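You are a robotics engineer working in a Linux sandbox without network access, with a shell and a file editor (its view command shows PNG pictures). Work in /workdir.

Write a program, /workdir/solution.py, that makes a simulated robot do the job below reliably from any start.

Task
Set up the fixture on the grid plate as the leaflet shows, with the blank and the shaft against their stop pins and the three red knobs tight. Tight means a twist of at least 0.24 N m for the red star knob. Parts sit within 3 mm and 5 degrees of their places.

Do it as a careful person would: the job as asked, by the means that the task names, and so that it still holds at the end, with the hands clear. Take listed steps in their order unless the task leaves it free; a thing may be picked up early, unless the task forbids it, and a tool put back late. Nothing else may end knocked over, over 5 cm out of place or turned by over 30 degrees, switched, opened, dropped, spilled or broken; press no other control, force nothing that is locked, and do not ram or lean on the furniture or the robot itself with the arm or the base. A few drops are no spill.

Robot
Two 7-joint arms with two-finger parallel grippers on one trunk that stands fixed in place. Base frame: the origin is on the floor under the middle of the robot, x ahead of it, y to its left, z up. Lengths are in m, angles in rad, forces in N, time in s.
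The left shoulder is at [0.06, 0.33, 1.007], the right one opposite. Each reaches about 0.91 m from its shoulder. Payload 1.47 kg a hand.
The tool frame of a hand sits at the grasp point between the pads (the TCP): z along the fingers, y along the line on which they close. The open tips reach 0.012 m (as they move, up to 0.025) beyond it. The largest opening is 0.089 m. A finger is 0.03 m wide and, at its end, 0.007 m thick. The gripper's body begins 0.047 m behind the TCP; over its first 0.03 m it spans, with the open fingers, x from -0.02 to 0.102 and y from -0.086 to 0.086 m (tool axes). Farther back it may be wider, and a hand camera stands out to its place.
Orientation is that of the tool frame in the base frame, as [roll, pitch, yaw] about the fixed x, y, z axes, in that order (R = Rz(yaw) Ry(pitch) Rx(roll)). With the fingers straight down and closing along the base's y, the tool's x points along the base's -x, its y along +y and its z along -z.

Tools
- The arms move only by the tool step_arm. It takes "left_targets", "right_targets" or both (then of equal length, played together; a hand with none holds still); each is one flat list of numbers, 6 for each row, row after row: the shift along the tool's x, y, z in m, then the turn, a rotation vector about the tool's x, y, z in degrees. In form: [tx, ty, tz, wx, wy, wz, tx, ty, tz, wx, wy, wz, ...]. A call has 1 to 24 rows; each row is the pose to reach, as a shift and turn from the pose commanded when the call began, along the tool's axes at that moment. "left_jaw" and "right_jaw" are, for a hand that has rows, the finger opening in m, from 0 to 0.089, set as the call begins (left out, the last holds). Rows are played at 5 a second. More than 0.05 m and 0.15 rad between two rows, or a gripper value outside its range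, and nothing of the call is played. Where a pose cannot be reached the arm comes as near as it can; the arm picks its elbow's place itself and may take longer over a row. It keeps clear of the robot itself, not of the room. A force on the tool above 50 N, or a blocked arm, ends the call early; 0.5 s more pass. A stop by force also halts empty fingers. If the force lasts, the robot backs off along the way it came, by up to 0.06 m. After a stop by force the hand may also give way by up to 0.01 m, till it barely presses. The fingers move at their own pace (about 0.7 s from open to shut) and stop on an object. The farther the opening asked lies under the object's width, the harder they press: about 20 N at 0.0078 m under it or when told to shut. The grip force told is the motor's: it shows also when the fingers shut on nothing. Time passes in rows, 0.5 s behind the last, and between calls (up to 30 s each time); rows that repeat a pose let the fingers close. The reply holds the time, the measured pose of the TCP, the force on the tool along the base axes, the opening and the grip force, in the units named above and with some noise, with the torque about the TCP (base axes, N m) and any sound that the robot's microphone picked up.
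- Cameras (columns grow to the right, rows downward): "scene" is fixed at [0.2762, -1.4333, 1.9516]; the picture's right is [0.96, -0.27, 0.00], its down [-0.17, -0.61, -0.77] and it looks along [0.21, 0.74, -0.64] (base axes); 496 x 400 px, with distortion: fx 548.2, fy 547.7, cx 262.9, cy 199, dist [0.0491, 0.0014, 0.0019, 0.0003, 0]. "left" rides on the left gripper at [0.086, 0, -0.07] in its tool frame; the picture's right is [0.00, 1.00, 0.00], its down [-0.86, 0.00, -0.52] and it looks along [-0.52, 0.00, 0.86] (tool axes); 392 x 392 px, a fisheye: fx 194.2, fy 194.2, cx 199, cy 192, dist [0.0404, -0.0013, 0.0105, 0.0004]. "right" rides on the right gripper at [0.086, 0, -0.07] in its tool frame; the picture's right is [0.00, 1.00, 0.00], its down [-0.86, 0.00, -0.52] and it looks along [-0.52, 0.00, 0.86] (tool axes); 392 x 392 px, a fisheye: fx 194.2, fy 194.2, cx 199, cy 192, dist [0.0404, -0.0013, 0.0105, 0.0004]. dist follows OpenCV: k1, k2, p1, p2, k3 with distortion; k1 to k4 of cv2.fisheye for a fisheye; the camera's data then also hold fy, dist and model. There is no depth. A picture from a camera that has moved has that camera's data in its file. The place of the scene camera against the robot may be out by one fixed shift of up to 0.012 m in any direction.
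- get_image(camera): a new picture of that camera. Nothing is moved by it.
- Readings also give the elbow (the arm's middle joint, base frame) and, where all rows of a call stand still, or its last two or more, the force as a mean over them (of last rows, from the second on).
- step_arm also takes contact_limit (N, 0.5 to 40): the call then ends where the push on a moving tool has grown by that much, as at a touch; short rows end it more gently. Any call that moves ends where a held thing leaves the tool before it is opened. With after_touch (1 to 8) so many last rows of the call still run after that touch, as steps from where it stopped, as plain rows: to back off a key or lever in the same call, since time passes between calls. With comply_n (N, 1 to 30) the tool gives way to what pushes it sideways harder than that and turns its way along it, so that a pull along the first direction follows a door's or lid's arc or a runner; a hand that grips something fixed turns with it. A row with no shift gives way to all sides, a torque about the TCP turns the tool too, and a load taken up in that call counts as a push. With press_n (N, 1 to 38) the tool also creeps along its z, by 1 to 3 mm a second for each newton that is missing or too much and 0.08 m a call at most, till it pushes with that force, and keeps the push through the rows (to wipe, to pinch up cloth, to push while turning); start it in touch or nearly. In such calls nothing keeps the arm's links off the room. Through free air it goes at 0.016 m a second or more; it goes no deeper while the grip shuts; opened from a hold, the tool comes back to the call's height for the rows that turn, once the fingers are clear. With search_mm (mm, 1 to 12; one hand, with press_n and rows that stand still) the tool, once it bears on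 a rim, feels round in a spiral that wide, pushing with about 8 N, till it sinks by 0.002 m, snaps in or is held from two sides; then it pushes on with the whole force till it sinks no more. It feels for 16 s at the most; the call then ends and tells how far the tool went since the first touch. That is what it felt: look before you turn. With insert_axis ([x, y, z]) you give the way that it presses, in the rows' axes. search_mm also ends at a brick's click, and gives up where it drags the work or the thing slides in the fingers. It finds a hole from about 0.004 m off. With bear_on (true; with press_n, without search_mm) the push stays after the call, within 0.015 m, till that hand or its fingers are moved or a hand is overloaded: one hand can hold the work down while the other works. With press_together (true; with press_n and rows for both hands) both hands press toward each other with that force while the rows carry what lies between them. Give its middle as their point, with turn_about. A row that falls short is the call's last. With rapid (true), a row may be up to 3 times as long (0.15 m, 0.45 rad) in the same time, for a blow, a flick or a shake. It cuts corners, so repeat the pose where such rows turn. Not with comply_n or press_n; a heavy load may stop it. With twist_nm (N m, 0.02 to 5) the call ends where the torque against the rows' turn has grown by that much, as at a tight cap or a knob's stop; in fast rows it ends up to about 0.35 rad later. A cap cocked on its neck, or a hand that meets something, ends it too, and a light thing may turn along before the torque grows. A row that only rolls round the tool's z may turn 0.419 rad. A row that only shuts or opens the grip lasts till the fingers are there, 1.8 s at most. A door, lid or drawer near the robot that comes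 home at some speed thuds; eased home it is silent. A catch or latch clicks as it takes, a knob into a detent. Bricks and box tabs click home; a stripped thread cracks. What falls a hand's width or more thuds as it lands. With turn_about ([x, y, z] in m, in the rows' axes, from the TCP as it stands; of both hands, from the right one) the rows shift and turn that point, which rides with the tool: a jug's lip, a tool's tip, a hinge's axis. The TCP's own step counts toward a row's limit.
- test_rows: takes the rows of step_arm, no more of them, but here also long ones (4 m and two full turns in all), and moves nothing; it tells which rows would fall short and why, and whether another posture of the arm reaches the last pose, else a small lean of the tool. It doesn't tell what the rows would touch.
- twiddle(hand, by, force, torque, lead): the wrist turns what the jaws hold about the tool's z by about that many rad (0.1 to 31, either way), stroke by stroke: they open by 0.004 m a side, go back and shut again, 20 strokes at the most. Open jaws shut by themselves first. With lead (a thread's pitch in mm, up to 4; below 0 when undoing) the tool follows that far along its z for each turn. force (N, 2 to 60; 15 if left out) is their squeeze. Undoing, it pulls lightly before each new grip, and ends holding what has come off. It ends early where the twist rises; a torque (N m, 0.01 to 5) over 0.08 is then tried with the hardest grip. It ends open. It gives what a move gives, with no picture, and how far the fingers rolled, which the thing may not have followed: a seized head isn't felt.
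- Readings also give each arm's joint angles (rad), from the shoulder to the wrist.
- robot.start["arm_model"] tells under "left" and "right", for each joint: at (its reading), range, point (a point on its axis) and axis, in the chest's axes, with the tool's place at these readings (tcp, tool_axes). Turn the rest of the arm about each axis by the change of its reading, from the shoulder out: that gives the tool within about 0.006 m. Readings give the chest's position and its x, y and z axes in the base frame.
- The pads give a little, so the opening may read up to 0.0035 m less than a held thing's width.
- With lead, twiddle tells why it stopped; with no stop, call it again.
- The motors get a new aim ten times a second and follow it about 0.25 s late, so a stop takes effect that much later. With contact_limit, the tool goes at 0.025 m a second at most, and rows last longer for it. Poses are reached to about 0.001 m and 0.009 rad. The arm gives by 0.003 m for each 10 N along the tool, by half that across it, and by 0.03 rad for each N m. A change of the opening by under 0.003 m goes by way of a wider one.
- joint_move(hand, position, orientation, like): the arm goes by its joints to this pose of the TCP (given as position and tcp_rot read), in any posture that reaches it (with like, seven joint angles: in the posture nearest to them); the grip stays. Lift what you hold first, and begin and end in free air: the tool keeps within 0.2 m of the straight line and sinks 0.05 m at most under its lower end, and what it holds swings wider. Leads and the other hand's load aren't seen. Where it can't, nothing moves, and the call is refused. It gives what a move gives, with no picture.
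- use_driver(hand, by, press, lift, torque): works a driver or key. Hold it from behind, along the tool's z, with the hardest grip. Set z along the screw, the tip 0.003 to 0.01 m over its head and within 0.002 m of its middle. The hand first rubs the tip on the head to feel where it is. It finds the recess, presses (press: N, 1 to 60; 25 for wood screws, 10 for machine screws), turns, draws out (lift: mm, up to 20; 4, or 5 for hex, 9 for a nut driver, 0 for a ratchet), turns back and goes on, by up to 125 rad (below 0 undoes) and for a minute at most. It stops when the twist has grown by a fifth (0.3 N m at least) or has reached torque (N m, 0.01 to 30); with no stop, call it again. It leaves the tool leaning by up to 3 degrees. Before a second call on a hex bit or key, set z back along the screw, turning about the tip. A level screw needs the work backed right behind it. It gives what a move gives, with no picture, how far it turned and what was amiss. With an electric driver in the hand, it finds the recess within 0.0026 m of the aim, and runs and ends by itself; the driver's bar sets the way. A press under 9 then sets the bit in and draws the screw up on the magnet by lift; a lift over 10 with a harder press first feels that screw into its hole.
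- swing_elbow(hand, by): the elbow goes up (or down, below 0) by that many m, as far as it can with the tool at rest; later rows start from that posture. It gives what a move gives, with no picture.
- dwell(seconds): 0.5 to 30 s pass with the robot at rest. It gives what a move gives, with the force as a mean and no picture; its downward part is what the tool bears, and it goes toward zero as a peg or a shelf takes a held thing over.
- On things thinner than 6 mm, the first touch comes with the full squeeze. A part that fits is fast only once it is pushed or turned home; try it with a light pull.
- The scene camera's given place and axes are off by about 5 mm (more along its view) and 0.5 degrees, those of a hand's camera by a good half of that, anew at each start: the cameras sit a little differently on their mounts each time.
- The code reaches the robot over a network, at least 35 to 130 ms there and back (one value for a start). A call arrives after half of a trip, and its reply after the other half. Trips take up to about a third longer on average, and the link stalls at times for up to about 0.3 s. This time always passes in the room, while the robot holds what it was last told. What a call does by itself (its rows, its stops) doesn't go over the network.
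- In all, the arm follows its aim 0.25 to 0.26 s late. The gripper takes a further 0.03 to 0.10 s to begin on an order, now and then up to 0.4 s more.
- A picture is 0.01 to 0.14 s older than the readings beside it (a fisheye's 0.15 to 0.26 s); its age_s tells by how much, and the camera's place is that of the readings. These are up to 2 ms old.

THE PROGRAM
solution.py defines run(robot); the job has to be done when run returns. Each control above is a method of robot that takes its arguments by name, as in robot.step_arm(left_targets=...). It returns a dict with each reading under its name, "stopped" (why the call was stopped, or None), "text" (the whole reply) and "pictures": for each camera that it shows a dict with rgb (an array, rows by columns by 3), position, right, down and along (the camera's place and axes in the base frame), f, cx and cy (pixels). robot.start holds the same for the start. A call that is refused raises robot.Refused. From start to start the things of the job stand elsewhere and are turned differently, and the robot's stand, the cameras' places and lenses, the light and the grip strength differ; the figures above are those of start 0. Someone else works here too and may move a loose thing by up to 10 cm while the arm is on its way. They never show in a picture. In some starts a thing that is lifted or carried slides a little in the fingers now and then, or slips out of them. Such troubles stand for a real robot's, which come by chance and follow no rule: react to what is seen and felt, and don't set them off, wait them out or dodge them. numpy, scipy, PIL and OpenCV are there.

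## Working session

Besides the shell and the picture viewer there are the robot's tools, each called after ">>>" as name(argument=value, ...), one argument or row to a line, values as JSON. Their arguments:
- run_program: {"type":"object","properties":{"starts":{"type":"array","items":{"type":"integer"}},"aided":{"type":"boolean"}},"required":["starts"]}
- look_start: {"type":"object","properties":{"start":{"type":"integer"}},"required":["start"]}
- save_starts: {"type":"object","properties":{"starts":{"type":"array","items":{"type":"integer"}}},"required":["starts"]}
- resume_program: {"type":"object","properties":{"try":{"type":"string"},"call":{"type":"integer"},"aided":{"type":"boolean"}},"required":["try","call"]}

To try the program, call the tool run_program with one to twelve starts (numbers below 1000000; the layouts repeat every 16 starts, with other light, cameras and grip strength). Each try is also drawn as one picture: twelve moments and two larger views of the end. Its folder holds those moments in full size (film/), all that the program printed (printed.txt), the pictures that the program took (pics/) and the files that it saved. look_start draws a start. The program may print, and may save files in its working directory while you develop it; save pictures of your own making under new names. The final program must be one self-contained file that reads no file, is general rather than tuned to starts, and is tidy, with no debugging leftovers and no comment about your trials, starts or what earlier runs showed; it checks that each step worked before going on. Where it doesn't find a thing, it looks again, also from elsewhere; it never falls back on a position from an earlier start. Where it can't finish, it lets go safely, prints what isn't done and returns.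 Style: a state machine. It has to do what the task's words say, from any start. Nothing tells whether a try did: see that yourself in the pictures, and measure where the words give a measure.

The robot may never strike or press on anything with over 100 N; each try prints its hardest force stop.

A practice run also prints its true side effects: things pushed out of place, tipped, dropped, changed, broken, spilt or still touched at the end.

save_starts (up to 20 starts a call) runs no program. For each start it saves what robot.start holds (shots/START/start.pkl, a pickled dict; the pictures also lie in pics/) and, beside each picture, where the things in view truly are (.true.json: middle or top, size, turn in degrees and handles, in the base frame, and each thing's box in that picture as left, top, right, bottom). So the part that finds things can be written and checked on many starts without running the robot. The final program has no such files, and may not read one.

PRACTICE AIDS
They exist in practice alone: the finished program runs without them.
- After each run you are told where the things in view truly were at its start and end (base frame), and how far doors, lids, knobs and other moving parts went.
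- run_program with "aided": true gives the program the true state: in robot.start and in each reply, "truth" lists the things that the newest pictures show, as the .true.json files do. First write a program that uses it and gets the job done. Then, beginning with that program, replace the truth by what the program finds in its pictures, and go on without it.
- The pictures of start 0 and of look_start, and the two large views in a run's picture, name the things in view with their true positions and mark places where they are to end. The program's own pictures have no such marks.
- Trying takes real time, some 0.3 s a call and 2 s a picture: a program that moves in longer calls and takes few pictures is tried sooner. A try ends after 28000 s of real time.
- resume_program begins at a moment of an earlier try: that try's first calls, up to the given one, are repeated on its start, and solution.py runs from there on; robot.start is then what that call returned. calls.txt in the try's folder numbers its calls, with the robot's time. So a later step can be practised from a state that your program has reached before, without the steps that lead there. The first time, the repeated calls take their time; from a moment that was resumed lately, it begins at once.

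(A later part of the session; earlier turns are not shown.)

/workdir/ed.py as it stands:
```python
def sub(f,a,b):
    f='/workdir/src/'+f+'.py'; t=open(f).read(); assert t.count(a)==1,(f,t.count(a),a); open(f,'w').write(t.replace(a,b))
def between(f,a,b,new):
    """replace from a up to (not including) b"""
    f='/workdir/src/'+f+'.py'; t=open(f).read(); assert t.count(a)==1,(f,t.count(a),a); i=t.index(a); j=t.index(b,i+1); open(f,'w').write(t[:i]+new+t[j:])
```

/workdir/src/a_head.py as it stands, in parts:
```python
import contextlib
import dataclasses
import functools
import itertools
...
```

```bash
cd /workdir && cat src/f_plan.py src/x_debug.py
```

```text
# ---------------------------------------------------------------- choosing grasps

WRIST_BACK, WRIST_OFFSET = 0.247, 0.076
EASY_REACH, FULL_REACH = 0.604, 0.642
FINGER_HALF_WIDTH = 0.015
JAW_GAP, STRADDLE = 0.005, 0.006
HOVER = 0.050
AMPLE_ROOM = 0.008
SWEEP_STEP = 7.5
TILTS = (0, 8, 15, 20, 25, 30, 35, 40, 45)
STEEP, ROLLING_TILT = 50, 66

# For each kind: the hand's headings on it, the width between the fingers, and the heights on
# the part for the fingers' lowest corner, best first.
GRIPS = {PAD: ((0,), 0.024, (0.002,)),
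         PIN: ((0,), 0.016, (0.006, 0.014)),
         POST: ((0,), 0.018, (0.018, 0.028)),
         VEE: ((0,), 0.076, (0.004, 0.010)),
         BLANK: ((0,), 0.056, (0.008, 0.014)),
         SHAFT: ((0,), 0.030, (0.006,)),
         STRAP: ((0, 180), 0.024, (0.002,)),
         KNOB: ((0,), 0.035, (0.005,))}


@functools.lru_cache(maxsize=None)
def hand_points(opening):
    """Points on the surface of the gripper and the wrist, in the tool frame."""
    half, tip, wide = opening / 2, tip_depth(opening), FINGER_HALF_WIDTH
    parts = []
    for back in (0.0, 0.004, *np.arange(0.007, tip + 0.047, 0.004)):
        outer = half + np.interp(back, [0.0069, 0.007, 0.041, 0.045, 0.057, 0.065],
                                 [0.007, 0.0125, 0.0125, 0.018, 0.032, 0.042])
        parts += [grid((-wide, wide), (y,), (tip - back,), 0.004) for y in (half, outer)]
        parts += [grid((x,), (half, outer), (tip - back,), 0.004) for x in (-wide, wide)]
    span = max(half + 0.042, 0.060)
    parts += [grid((-0.020, 0.020), (0, span), (-0.047,), 0.005), grid((0.020, 0.102), (0, 0.050), (-0.047,), 0.008),
              grid((-0.020,), (0, span), (-0.077, -0.047), 0.006), grid((-0.042,), (0, 0.050), (-0.100, -0.077), 0.007),
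              grid((-0.055, -0.020), (0, 0.020), (-0.077,), 0.007), grid((-0.055,), (0, 0.020), (-0.100, -0.077), 0.007),
              grid((-0.062,), (0, 0.060), (-0.170, -0.100), 0.007), grid((-0.060,), (0, 0.110), (-0.300, -0.180), 0.015)]
    points = np.vstack(parts)
    return np.vstack([points, points * [1, -1, 1]])


def crowding(tool, opening, things):
    """0 where the gripper has ample room, rising to infinity where it would touch one of the things."""
    points = tool(hand_points(round(opening, 3)))
    room = AMPLE_ROOM
    for thing in things:
        near = points[points[:, 2] < thing.top + room]
        if len(near) and room >= 0.0005:
            room = min(room, thing.gap(near, 5 if thing.kind in FLOORS else 1).min())
    return np.inf if room < 0.0005 else 4 * (1 - room / AMPLE_ROOM) ** 2


def stretch(arm, tool):
    """The distance from shoulder to wrist that a pose of the tool needs."""
    flange = tool.inv()(arm.shoulder) + [0, 0, WRIST_BACK]
    return np.hypot(flange[2], np.hypot(*flange[:2]) - WRIST_OFFSET)


def bearing(arm, point):
    dx, dy, _ = point - arm.shoulder
    return np.degrees(np.arctan2(dy, dx))


def strain(arm, tool):
    """0 for a pose that the arm takes with ease, rising to infinity for one it cannot take.

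    A steep hand has to point well across the arm, or the wrist would pass its dead point.
    Poses near one where the fingers have met something before cost more.
    """
    heading, tilt, _ = lean_of(tool.R)
    length = max(stretch(arm, tool), stretch(arm, tool.shifted(0.08 * UP)))
    swing = abs(heading - bearing(arm, tool.p))
    if length > FULL_REACH or swing > 135 or tilt > STEEP and not 40 < swing < 100:
        return np.inf
    snags = sum(np.linalg.norm(tool.p - snag.p) < 0.015 and angle_between(tool, snag) < 25 for snag in arm.snags)
    return 3 * (max(length - EASY_REACH, 0) / (FULL_REACH - EASY_REACH)) ** 2 + (swing / 120) ** 2 + 6 * snags


def within_reach(arm, tool, reach=FULL_REACH):
    """The pose, drawn back toward the shoulder as far as the arm needs."""
    back = unit((arm.shoulder - tool.p) * [1, 1, 0])
    while stretch(arm, tool) > reach:
        tool = tool.shifted(0.002 * back)
    return tool


class Grasp:
    """A way to hold a kind: the tool's pose in the part's frame, set by the fingers' lowest corner."""

    def __init__(self, kind, heading, tilt, corner, width, gap=JAW_GAP):
        self.kind, self.tilt, self.width = kind, tilt, width
        self.open, self.loose = min(width + 2 * gap, 0.089), width + JAW_GAP
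        R = lean(heading, tilt)
        self.tool = Pose(yawed(heading) @ corner - R @ [-FINGER_HALF_WIDTH, 0, tip_depth(width)], R)

    def cost(self, arm, pose, opening, things, limit=np.inf):
        """How awkward it is to hold the part at a pose and to have the fingers open there."""
        tool = pose * self.tool
        cost = strain(arm, tool)
        if cost < limit:
            cost += max(crowding(tool, width, things) for width in (self.width, opening))
        return cost

    def best_stance(self, arm, pose, opening, things):
        """Of the poses that look the same as this one, the best for the hand: (cost, pose)."""
        best = (np.inf, pose)
        for yaw in np.arange(0, 360, self.kind.period or 10):
            stance = pose * flat(0, 0, 0, yaw)
            cost = self.cost(arm, stance, opening, things, best[0])
            if cost < best[0]:
                best = (cost, stance)
        return best

    def sweep(self, arm, seat, things):
        """The knob's poses, clockwise, through which the hand can turn it in one stroke."""
        middle = bearing(arm, seat.p)
        stances = [flat(*seat.p, middle + yaw) for yaw in SWEEP_STEP * np.arange(11, -12, -1)]
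        free = [strain(arm, s * self.tool) + crowding(s * self.tool, self.open, things) < np.inf for s in stances]
        runs = [[s for s, _ in run] for ok, run in itertools.groupby(zip(stances, free), lambda pair: pair[1]) if ok]
        return max(runs, key=len, default=[])


def setback(tilt):
    """How far behind a part's middle the fingers' lowest corner goes."""
    return max(FINGER_HALF_WIDTH * (1 - tilt / 45), 0.005)


def grasps(kind):
    """The ways to hold an upright part for fitting it, each with a cost for how good a hold it is."""
    headings, width, heights = GRIPS[kind]
    for heading, tilt, (rank, height) in itertools.product(headings, TILTS, enumerate(heights)):
        yield 0.4 * rank + 0.5 * (tilt / 45) ** 2, Grasp(kind, heading, tilt, [-setback(tilt), 0, height], width)


def closing_on(kind, heading, tilt, corner, gap):
    """The grasp of fingers that close on whatever of a part lies between them, or None if it is no sound hold."""
    x, y, z = (kind.points @ yawed(heading) - corner).T
    along, up = lean(0, tilt)[[0, 2], 0]
    across, back = x * along + z * up, z * along - x * up
    inside = np.min([across, 2 * FINGER_HALF_WIDTH - across, back], 0)
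    between, firm = y[inside > 0], y[inside > 0.002]
    if len(firm) and 0.009 < np.ptp(between) < min(np.ptp(firm) + 0.001, 0.080):
        middle = (between.min() + between.max()) / 2
        return Grasp(kind, heading, tilt, corner + middle * Y, np.ptp(between), gap)


@functools.lru_cache(maxsize=None)
def makeshift_grasps(kind):
    """The ways to take hold of a part wherever it has come to lie, cheapest first: (cost, Grasp)."""
    heights = np.maximum(np.r_[kind.middle - np.array([0.010, 0.005]), kind.high[2] - np.array([0.011, 0.008, 0.005])], 0.0015)
    options = []
    for heading, tilt, (rank, height), shift, gap in itertools.product(
            np.arange(0, kind.period or 90, 90), (0, 15, 25, 35, 45, 55), enumerate(np.unique(heights.round(4))),
            (0, -0.004, 0.004, -0.008, 0.008, -0.018, 0.018), (JAW_GAP, 0.003)):
        grasp = closing_on(kind, heading, tilt, np.array([shift - setback(tilt), 0, height]), gap)
        if grasp and (kind.period or abs(shift) < 0.01):
            options.append((0.8 * rank + 0.5 * (tilt / 45) ** 2 + 100 * abs(shift) + 10 * grasp.width
                            + (gap < JAW_GAP), grasp))
    return sorted(options, key=lambda option: option[0])


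@functools.lru_cache(maxsize=None)
def rolling_grasp(kind):
    """The steep grasp with which the hand can roll a fallen part forward by a quarter turn."""
    R = lean(0, ROLLING_TILT)
    x, _, z = kind.middle * UP + R @ [-FINGER_HALF_WIDTH, 0, 0.008]
    x = min(x, kind.high[0] - 0.0015 - 2 * FINGER_HALF_WIDTH * R[0, 0])
    return closing_on(kind, 0, ROLLING_TILT, np.array([x, 0, max(z, 0.002)]), JAW_GAP)


@dataclasses.dataclass
class Move:
    """A plan to bring a thing somewhere: the arm, the grasp, and the part's pose at both ends."""

    cost: float = np.inf
    arm: Arm = None
    grasp: Grasp = None
    thing: Thing = None
    start: Pose = None
    end: Pose = None
    pick_cost: float = np.inf


def plan_fitting(arms, sources, place, things):
    """The best Move that brings one of the upright things to the place."""
    best = Move()
    for arm, (cost, grasp) in itertools.product(arms, grasps(sources[0].kind)):
        if cost >= best.cost:
            continue
        if grasp.kind is KNOB:
            sweep = grasp.sweep(arm, place, things)
            place_cost, end = (20 / len(sweep), sweep[0]) if len(sweep) > 8 else (np.inf, None)
        else:
            place_cost, end = grasp.best_stance(arm, place, grasp.loose, [t for t in things if t not in sources])
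        for thing in sources:
            if cost + place_cost < best.cost:
                pick_cost, start = grasp.best_stance(arm, thing.pose, grasp.open, [t for t in things if t is not thing])
                if cost + place_cost + pick_cost < best.cost:
                    best = Move(cost + place_cost + pick_cost, arm, grasp, thing, start, end, pick_cost)
    return best


def plan_squaring(arms, place, things):
    """The best Move, without a lift, that closes the fingers on one end of a strap at its place."""
    best = Move()
    for arm, heading, tilt, corner in itertools.product(arms, (0, 180), (0, 8, 15), (-0.048, -0.045, 0.015, 0.018)):
        grasp = Grasp(STRAP, heading, tilt, [corner, 0, 0.002], GRIPS[STRAP][1], gap=0.011)
        cost = tilt / 15 + grasp.cost(arm, place, grasp.open, things)
        if cost < best.cost:
            best = Move(cost, arm, grasp)
    return best


def resting_places(kind, R, spots, things):
    """Poses in which a part, turned by R and then any way round, would rest on one of the spots: (cost, pose)."""
    points = kind.points @ R.T
    rest = Pose(-np.r_[(R @ (kind.middle * UP))[:2], points[:, 2].min()], R)
    places = []
    for (rank, spot), yaw in itertools.product(enumerate(spots), range(0, 360, 15)):
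        pose = flat(*spot, yaw) * rest
        room = min(thing.gap(pose(kind.points[::3])).min() for thing in things if thing.kind is not BENCH)
        if room > 0.008:
            places.append((0.2 * rank + max(1 - room / 0.025, 0), pose))
    return places


def best_place(arm, grasp, places, things):
    """Of places with a cost of their own, the best to set a held part down at: (cost, pose)."""
    best = (np.inf, None)
    for cost, pose in places:
        if cost < best[0]:
            cost += grasp.cost(arm, pose, grasp.loose, things, best[0] - cost)
        if cost < best[0]:
            best = (cost, pose)
    return best


def plan_shift(arms, thing, options, places, things):
    """The best Move that takes a thing, by one of the grasps, to one of the places."""
    best, places = Move(), sorted(places, key=lambda place: place[0])
    for (cost, grasp), arm in itertools.product(options, arms):
        if not places or cost + places[0][0] >= best.cost:
            break
        pick_cost, start = grasp.best_stance(arm, thing.pose, grasp.open, things)
        if cost + pick_cost + places[0][0] < best.cost:
            place_cost, end = best_place(arm, grasp, places, things)
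            if cost + pick_cost + place_cost < best.cost:
                best = Move(cost + pick_cost + place_cost, arm, grasp, thing, start, end, pick_cost)
    return best


def plan_roll(arms, thing, spots, things):
    """The best Move that rolls a fallen thing a quarter turn nearer to upright."""
    places = resting_places(thing.kind, turn(np.pi / 2 * Y), spots, things)
    return plan_shift(arms, thing, [(0.0, rolling_grasp(thing.kind))], places, things)


def plan_fetch(arms, thing, places, things):
    """The best Move that takes a thing to where it can be dealt with: a fallen one to where it can be rolled."""
    if thing.kind is not thing.kind.upright:
        roll = rolling_grasp(thing.kind)
        places = [(cost + min(8, *(roll.cost(arm, pose, roll.open, things) for arm in arms)), pose)
                  for cost, pose in places]
    return plan_shift(arms, thing, makeshift_grasps(thing.kind), places, things)


def drag_shifts(arms, thing, things):
    """The shifts of a hand pressing on a thing that give it more room or bring it nearer: (cost, shift)."""
    kind, points, across = thing.kind, thing.pose(thing.kind.points[::3]), thing.pose.R[:, 1]
    rolls = kind is SHAFT or (kind.period and not kind.upright.period)
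    walls = [other for other in things if other.top > points[:, 2].min() + 0.003]

    def room(shift):
        return min(wall.gap(points + shift).min() for wall in walls)

    def awkwardness(shift):
        distance = min(np.linalg.norm((thing.centre + shift - arm.shoulder)[:2]) for arm in arms)
        return 6 * max(1 - room(shift) / 0.025, 0) + 60 * max(distance - 0.70, 0)

    def floors_under(shift):
        return [other for other in things
                if other not in walls and other.gap((thing.centre * [1, 1, 0] + shift)[None])[0] < 0]

    for heading, length in itertools.product(range(0, 360, 15), (0.028, 0.042, 0.060)):
        shift = length * yawed(heading) @ X
        rolled = shift @ across / 2 if rolls else 0.0
        moved = shift - rolled * across
        gain = awkwardness(0) - awkwardness(moved)
        tightest = min(room(share * moved) for share in np.linspace(0, 1, 7))
        if abs(rolled) < 0.015 and gain > 0.3 and tightest > min(room(0), 0.002) - 0.0015:
            yield max(6 - gain, 0) + 20 * length + 2 * (floors_under(moved) != floors_under(0)), shift


def presses(kind):
    """The ways to set the fingertips, a little apart, on top of a part, cheapest first: (cost, Grasp)."""
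    options = []
    for heading, tilt, along, aside in itertools.product(
            range(0, 360, 30), (0, 15, 30, 45), (0, -0.6, 0.6), (0, -0.006, 0.006)):
        spot = np.array([along * kind.high[0], aside, kind.high[2] - 0.001]) @ yawed(heading)
        grasp = Grasp(kind, heading, tilt, spot - FINGER_HALF_WIDTH * (tilt == 0) * X, STRADDLE, gap=0)
        options.append((tilt / 45 + 2 * abs(along) + 250 * abs(aside) + 3 * np.sin(np.radians(heading)) ** 2, grasp))
    return sorted(options, key=lambda option: option[0])


def plan_drag(arms, thing, things):
    """The best Move that slides or rolls a thing, under pressing fingertips, to where it can be grasped."""
    places = sorted(((cost, thing.pose.shifted(shift)) for cost, shift in drag_shifts(arms, thing, things)),
                    key=lambda place: place[0])
    best = Move()
    for (cost, grasp), arm in itertools.product(presses(thing.kind), arms):
        if not places or cost + places[0][0] >= best.cost:
            break
        cost += grasp.cost(arm, thing.pose, STRADDLE, things)
        if cost + places[0][0] < best.cost:
            place_cost, end = best_place(arm, grasp, places, things)
            if cost + place_cost < best.cost:
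                best = Move(cost + place_cost, arm, grasp, thing, thing.pose, end)
    return best


import pickle, builtins
_log = open('log.txt', 'w')
def print(*a): builtins.print(*a, file=_log, flush=True)
np.set_printoptions(precision=4, suppress=True, linewidth=200)
class Spy:
    """dev only: logs calls, keeps pictures"""
    def __init__(s, robot):
        s.r = robot; s.start = robot.start; s.Refused = robot.Refused; s.last = robot.start; s.n = 0; s.np = 0; s.h = 'right'; s.tag = ''; s.truth = robot.start.get('truth')
    def true_of(s, kind, centre):
        key = kind.name.split()[-1] if kind.name not in ('strap clamp', 'vee block') else kind.name.split()[0]
        T = [t for t in s.truth or [] if key in t['name']]
        return min(T, key=lambda t: np.linalg.norm(np.array(t['centre']) - centre), default=None)
    def compare(s, thing):
        k = thing.kind.upright; P = thing.pose * thing.kind.frame
        c = P((k.points.min(0) + k.points.max(0)) / 2); t = s.true_of(k, c)
        if t: print('truth - seen', np.round((np.array(t['centre']) - c) * 1000, 1), 'tilt', t.get('tilt'), round(P.tilt), 'yaw', t['yaw'], round(P.yaw, 1))
    def in_hand(s, job):
        if s.truth is None: return
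        arm = job.move.arm; v = arm.look(); kind = job.move.grasp.kind; pose = v.tool * job.held
        ahead = unit(v.tool.R[:, 0] * [1, 1, 0]); seen, support = fit(kind, pose, [v], np.array([[*ahead, 0, 0, 0]]))
        print('in hand', round((seen.p - pose.p) @ ahead * 1000, 1), round(support, 2), arm.opening); s.compare(Thing(kind, pose))
    def __getattr__(s, name):
        fn = getattr(s.r, name)
        def call(**kw):
            r = fn(**kw); s.n += 1
            if name == 'get_image':
                h = kw['camera']; p = dict(r['pictures'][h]); p.update(cam=h, tag=s.tag, n=s.n, truth=r.get('truth'), state={k: v for k, v in s.last.items() if k not in ('pictures', 'text', 'truth', 'arm_model')})
                s.truth = r.get('truth'); f = open(f'pics{s.np // 50:02d}.pkl', 'ab'); pickle.dump(p, f); f.close(); print(f'  #{s.n} pic {s.np} {h}'); s.np += 1
                return r
            s.last = r
            h = kw.get('hand') or ('left' if 'left_targets' in kw else 'right' if 'right_targets' in kw else s.h); s.h = h
            if h + '_position' not in r: print(f'  #{s.n}', name, r['text']); return r
            R = Rotation.from_euler('xyz', r[h + '_tcp_rot']).as_matrix()
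            opt = {k: (np.round(v, 4).tolist() if not isinstance(v, (str, bool)) else v) for k, v in kw.items() if not k.endswith('targets') and k not in ('hand', 'like', 'position', 'orientation')}
            extra = [l for l in r['text'].split('\n') if not l.startswith(('t:', 'left_', 'right_', 'chest', 'left joints', 'right joints')) and l != r['stopped']]
            print(f"  #{s.n} {r['t']} {name[:4]} {h[0]} n{len(kw.get(h + '_targets', [])) // 6} {r[h + '_position']} {np.round(lean_of(R), 1).tolist()} F{r[h + '_wrist_force']} T{r[h + '_ft_torque']} o{r[h + '_opening']} g{r[h + '_grasp_force']} q{np.round(r[h + '_joint angles'], 1).tolist()}", opt or '', (r['stopped'] or '').replace('stopped in row','STOP').replace('the force on the tool changed by as much as was asked; the commanded pose now lies on the row\'s line, as far along as the tool got','touch').replace(' (right hand)','').replace(' (left hand)',''), extra or '')
            return r
        return call
_run = run
def run(robot):
    try: _run(Spy(robot))
    except Exception:
        import traceback; print(traceback.format_exc()); builtins.print(traceback.format_exc()[-200:])
```

```bash
cd /workdir && cat src/e_arm.py; cat dev.py; cat t19.py
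```

```text
# ---------------------------------------------------------------- the arms

class Trouble(Exception):
    """A step did not go as meant."""


def lean(yaw, tilt, roll=0.0):
    """Tool axes with the fingers tilted from straight down toward the heading yaw (degrees).

    The hand camera is then on the far, raised side.
    """
    return Rotation.from_euler('ZYX', [yaw, -tilt, roll], degrees=True).as_matrix() @ FLIP


def lean_of(R):
    yaw, pitch, roll = Rotation.from_matrix(R @ FLIP).as_euler('ZYX', degrees=True)
    return np.array([yaw, -pitch, roll])


def angle_between(a, b):
    return np.degrees(Rotation.from_matrix(a.R @ b.R.T).magnitude())


def floats(values):
    return [float(v) for v in values]


class Arm:
    """One arm with its gripper and camera."""

    def __init__(self, robot, name):
        self.robot, self.name = robot, name
        self.side = 1 if name == 'left' else -1
        self.reading = robot.start
        self.shoulder = np.array(robot.start['chest position']) + robot.start['arm_model'][name]['point'][0]
        self.home = Pose(self.shoulder + [0.55, 0.20 * self.side, -0.02], lean(10 * self.side, 12))
        self.given_mount = self.mount = None
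        self.snags = []

    def read(self, what):
        return self.reading[f'{self.name}_{what}']

    @property
    def pose(self):
        return Pose(self.read('position'), Rotation.from_euler('xyz', self.read('tcp_rot')).as_matrix())

    @property
    def opening(self):
        return self.read('opening')

    @property
    def force(self):
        return np.array(self.read('wrist_force'))

    @property
    def torque(self):
        return np.array(self.read('ft_torque'))

    def play(self, poses, jaw=None, origin=None, **options):
        """One step_arm call through the poses. Returns why it was stopped, or None.

        A hand that holds something fast is not quite where it was told to be; origin is that told pose.
        """
        rows = [(origin or self.pose).inv() * pose for pose in poses]
        options[f'{self.name}_targets'] = floats(np.concatenate(
            [np.r_[row.p, Rotation.from_matrix(row.R).as_rotvec(degrees=True)] for row in rows]))
        if jaw is not None:
            options[f'{self.name}_jaw'] = float(np.clip(jaw, 0, 0.089))
        self.reading = self.robot.step_arm(**options)
        if 'left the tool' in (self.reading['stopped'] or ''):
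            raise Trouble('it slipped out of the fingers')
        return self.reading['stopped']

    def path(self, goals, step):
        """Rows along straight lines through the goals, easing in and out of each."""
        poses, start = [], self.pose
        for goal in goals:
            a, b = lean_of(start.R), lean_of(goal.R)
            size = max(np.linalg.norm(goal.p - start.p) / step, np.abs(b - a).sum() / 8, 1e-6)
            shares = np.ones(int(np.ceil(size)) + (size > 1.5))
            if size > 1.5:
                shares[[0, -1]] = 0.5
            poses += [Pose(start.p + t * (goal.p - start.p), lean(*(a + t * (b - a))))
                      for t in np.cumsum(shares) / shares.sum()]
            start = goal
        return poses

    def follow(self, goals, step=0.04, jaw=None, rest=2, **options):
        """Moves through the goals. Returns why it was stopped, or None."""
        poses = self.path(goals, step)
        poses += poses[-1:] * rest
        while len(poses) > 24:
            stopped = self.play(poses[:21] + poses[20:21], jaw, **options)
            if stopped or not self.is_at(poses[20], 0.008):
                return stopped or 'fell short'
            poses = poses[21:]
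        return self.play(poses, jaw, **options)

    def is_at(self, goal, tolerance):
        return np.linalg.norm(self.pose.p - goal.p) < tolerance and angle_between(self.pose, goal) < 3

    def go(self, *goals, tolerance=0.004, **options):
        """Moves through free air."""
        stopped = self.follow(goals, **options)
        if not stopped and not self.is_at(goals[-1], tolerance - 0.001):
            stopped = self.follow(goals[-1:], **options)
        if stopped or not self.is_at(goals[-1], tolerance):
            raise Trouble(f'the {self.name} arm did not get through: {stopped or "out of reach"}')

    def trim(self, goal):
        """Takes out the last fraction of a millimetre, by the tool's own readings. Height matters least."""
        for tolerance in np.linspace(0.00025, 0.0006, 7):
            error = np.linalg.norm((self.pose.p - goal.p) * [1, 1, 0.3])
            askew = angle_between(self.pose, goal) > 0.7
            if error < tolerance and not askew:
                break
            self.go(goal if askew else Pose(goal.p, self.pose.R))

    def feel(self, shift, limit, step=0.004):
        """Moves by the shift, or till the push has grown by the limit. True if it met something."""
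        return bool(self.follow([self.pose.shifted(shift)], step, contact_limit=limit))

    def creep(self, point, way):
        """Pushes gently along a way till the TCP is level with the point, or meets firm resistance."""
        for _ in range(4):
            rest = (point - self.pose.p) @ way
            if rest < 0.0002 or self.feel((rest - 0.0008 if rest > 0.0015 else rest) * way, 6, 0.001):
                break

    def search(self, force, width):
        """Presses straight down and feels round for a hole."""
        self.play([self.pose] * 3, press_n=force, search_mm=width, insert_axis=floats(self.pose.R.T @ -UP))

    def wipe(self, shift, force):
        """Presses straight down while moving by the shift."""
        rows = [self.pose] * 3 + self.path([self.pose.shifted(shift)], 0.004)
        self.play(rows + rows[-1:], press_n=force, insert_axis=floats(self.pose.R.T @ -UP))

    def nudge(self, degrees, axis):
        """Turns on by a little about an upright axis. Returns the twist about it that the hand then meets."""
        self.play([self.pose.turned(np.radians(degrees) * UP, axis)])
        return -np.sign(degrees) * (self.torque + np.cross(self.pose.p - axis, self.force))[2]

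    def grip(self, opening):
        self.play([self.pose] * 2, jaw=opening)

    def is_wound(self):
        """True if the arm has drifted into a posture in which a rolling joint may soon meet its end."""
        return np.any(np.abs(self.read('joint angles'))[[0, 2, 4, 6]] > [1.6, 1.6, 2.2, 2.7])

    def unfold(self):
        """Goes home by the joints, into the elbow-up posture with the wrist in the middle of its range."""
        self.reading = self.robot.joint_move(hand=self.name, position=floats(self.home.p),
                                             orientation=floats(Rotation.from_matrix(self.home.R).as_euler('xyz')),
                                             like=[-0.35 * self.side, 0.3, 0.0, 1.7, 0.0, 1.1, -0.15 * self.side])

    def wait(self, seconds=0.5):
        self.reading = self.robot.dwell(seconds=seconds)

    def look(self):
        """A picture from the hand's camera; the arm should have come to rest."""
        picture = self.robot.get_image(camera=self.name)['pictures'][self.name]
        if self.mount is None:
            self.given_mount = self.mount = self.pose.inv() * camera_pose(picture)
        return View(picture, camera_pose(picture) * self.given_mount.inv(), self.mount, self.opening)
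import pickle,sys,numpy as np,cv2,json
from tools import up,save,load
def src(*names):
    import types; m=types.ModuleType('sol'); sys.modules['sol']=m; g=m.__dict__
    for n in names: exec(compile(open(f'/workdir/src/{n}.py').read(),n,'exec'),g)
    return g
def gam(a,g=0.7): return (255*(np.clip(a,0,255)/255.)**g).astype(np.uint8)
def setup(g,run,start):
    Pose=g['Pose']; from scipy.spatial.transform import Rotation as Rot
    P=pickle.load(open(f'/workdir/runs/{run}/pics.pkl','rb'))
    d=load(start%16); nom={}
    for h in ('left','right'):
        T=Pose(d[h+'_position'],Rot.from_euler('xyz',d[h+'_tcp_rot']).as_matrix())
        nom[h]=T.inv()*g['camera_pose'](d['pictures'][h])
    def view(i,m=nom):
        p=P[i];h=p['cam']
        return g['View'](p,g['camera_pose'](p)*nom[h].inv(),m[h],p['state'][h+'_opening'])
    return P,nom,view
def rundir(run):
    import glob,os
    return f'/workdir/runs/{run}' if os.path.isdir(f'/workdir/runs/{run}') else glob.glob(f'/workdir/runs/{run}*')[0]
def pics(run):
    import glob
    P=[]
    for n in sorted(glob.glob(rundir(run)+'/pics*.pkl')):
        f=open(n,'rb')
        while True:
            try: P.append(pickle.load(f))
            except EOFError: break
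    return P
def setup2(g,run,start):
    Pose=g['Pose']; from scipy.spatial.transform import Rotation as Rot
    P=pics(run); nom={}
    for h in ('left','right'):
        M=[Pose(p['state'][h+'_position'],Rot.from_euler('xyz',p['state'][h+'_tcp_rot']).as_matrix()).inv()*g['camera_pose'](p) for p in P if p['cam']==h][:1]
        if M: nom[h]=M[0]
    def view(i,m=nom):
        p=P[i];h=p['cam']
        return g['View'](p,g['camera_pose'](p)*nom[h].inv(),m[h],p['state'][h+'_opening'])
    return P,nom,view

def truth0(s):
    seen={}
    for c in ('scene','left','right'):
        for t in json.load(open(f'/workdir/shots/{s%16}/pics/000_{c}.true.json'))['things']: seen[(t['name'],tuple(t['centre']))]=t
    return list(seen.values())
def draw(view,items,k=3,g=0.7):
    im=up(gam(view.rgb*100,g),k).copy()
    for kind,pose in items:
        p,_=kind.outline(pose,view.camera.p)
        for u,v in (view.project(p)+0.5)*k-0.5: cv2.circle(im,(int(round(u)),int(round(v))),0 if k<4 else 1,(0,255,0),-1)
    return im
from dev import *
import time,builtins
g=src('a_head','b_view','c_plate','d_parts','e_arm','f_plan','g_job'); g['builtins']=builtins; globals().update(g)
np.set_printoptions(precision=3,suppress=True,linewidth=200)
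LOG=[]
g['print']=lambda *a: LOG.append(a)
class Fake:
    Refused=KeyError
    def __init__(s,st): s.start=load(st)
def job_for(s):
    J=Job(Fake(s)); T=truth0(s)
    J.plate=flat(0.72,-0.08,0.762); foot=J.plate.shifted(-PLATE_THICKNESS*UP)
    J.furniture=[Thing(BENCH,foot),Thing(PLATE,foot)]+[Thing(PLATE_CLAMP,foot*flat(0,side*0.1555,0)) for side in (-1,1)]+[Thing(STUD,J.plate*Pose(hole(ij))) for ij in STUDS]
    pads=[t for t in T if 'pad' in t['name']]; yaw=wrap(pads[0]['yaw']+90,180)
    c=np.mean([t['centre'] for t in pads],0); rack=flat(*(c-yawed(yaw)@[-0.0582,0.051,0])[:2],0.74,yaw)
    J.furniture.append(Thing(RACK,rack)); J.stock=[Thing(k,rack*flat(*xy,RACK_THICKNESS)) for k,xy in RACK_SLOTS]
    for t in T:
        c=np.array(t['centre'])
        if 'blank' in t['name']: J.stock.append(Thing(BLANK,flat(*c[:2],0.74,t['yaw']+90)))
        if 'shaft' in t['name']:
            J.stock.append(Thing(SHAFT,flat(*c[:2],0.748,t['yaw']+90))); J.cradle=flat(*c[:2],0.74,t['yaw']+90); J.furniture.append(Thing(CRADLE,J.cradle))
        if 'strap' in t['name']: J.stock.append(Thing(STRAP,flat(*c[:2],0.74,t['yaw'])))
        if 'knob' in t['name']: J.stock.append(Thing(KNOB,flat(*c[:2],0.74)))
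    rng=np.random.default_rng(s)
    for k in (STRAP,KNOB):
        while sum(t.kind is k for t in J.stock)<3:
            t=Thing(k,flat(rng.uniform(.55,.72),rng.uniform(-.55,-.27),0.74,-90))
            if min(o.gap(t.pose(k.points)).min() for o in J.things() if o.kind is not BENCH)>0.02: J.stock.append(t)
    J.check_loose_parts=J.plan
    return J
def do_plan(J):
    t=time.time(); J.plan(); dt=time.time()-t; m=J.move
    a=lean_of((m.start*m.grasp.tool).R); b=lean_of((m.end*m.grasp.tool).R)
    return f"{J.step.kind.name.split()[-1][:5]}:{J.arrival.__name__[:4]}:{m.arm.name[0]}{m.cost:.1f}/t{a[1]:.0f}({dt:.0f}s)"
if __name__=='__main__':
  for s in map(int,sys.argv[1:]):
    J=job_for(s); out=[]
    for _ in range(30):
        J.unsettled=False
        if J.choose().__name__!='plan': break
        try: out.append(do_plan(J))
        except Trouble as e: out.append(f'TROUBLE {J.step} {e}'); break
        m=J.move; J.stock.remove(m.thing); J.stray=None
        if J.arrival.__name__=='set_down': J.stray=Thing(m.thing.kind,m.end); J.stock.append(J.stray)
        elif J.step.kind.pegs and np.linalg.norm(m.end.p-J.place(J.step).p)>0.001: J.stock.append(Thing(J.step.kind,m.end)); out[-1]+='RELAY'
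        else: J.accept()
    builtins.print(s,' '.join(out),flush=True)
```

```bash
cd /workdir && cat > /tmp/p1.py <<'EOF'
from ed import *
between('f_plan','@dataclasses.dataclass\nclass Move:','def plan_fitting','''class Move:
    """A plan to bring a thing somewhere: the arm, the grasp, and the part's pose at both ends."""

    def __init__(self, cost=np.inf, arm=None, grasp=None, thing=None, start=None, end=None, pick_cost=np.inf):
        self.cost, self.pick_cost = cost, pick_cost
        self.arm, self.grasp, self.thing, self.start, self.end = arm, grasp, thing, start, end


''')
sub('a_head','import dataclasses\n','')
EOF
cat ed.py; PYTHONPATH=$PYTHONPATH:/workdir python3 /tmp/p1.py; grep -n -A12 '^class Move' src/f_plan.py; (timeout 500 python3 t19.py 0 1 2 3 4 5 6 7 > /tmp/a.txt 2>&1 & timeout 500 python3 t19.py 8 9 10 11 12 13 14 15 > /tmp/b.txt 2>&1; wait); cat /tmp/a.txt /tmp/b.txt
```

```text
def sub(f,a,b):
    f='/workdir/src/'+f+'.py'; t=open(f).read(); assert t.count(a)==1,(f,t.count(a),a); open(f,'w').write(t.replace(a,b))
def between(f,a,b,new):
    """replace from a up to (not including) b"""
    f='/workdir/src/'+f+'.py'; t=open(f).read(); assert t.count(a)==1,(f,t.count(a),a); i=t.index(a); j=t.index(b,i+1); open(f,'w').write(t[:i]+new+t[j:])
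175:class Move:
176-    """A plan to bring a thing somewhere: the arm, the grasp, and the part's pose at both ends."""
177-
178-    def __init__(self, cost=np.inf, arm=None, grasp=None, thing=None, start=None, end=None, pick_cost=np.inf):
179-        self.cost, self.pick_cost = cost, pick_cost
180-        self.arm, self.grasp, self.thing, self.start, self.end = arm, grasp, thing, start, end
181-
182-
183-def plan_fitting(arms, sources, place, things):
184-    """The best Move that brings one of the upright things to the place."""
185-    best = Move()
186-    for arm, (cost, grasp) in itertools.product(arms, grasps(sources[0].kind)):
187-        if cost >= best.cost:
```

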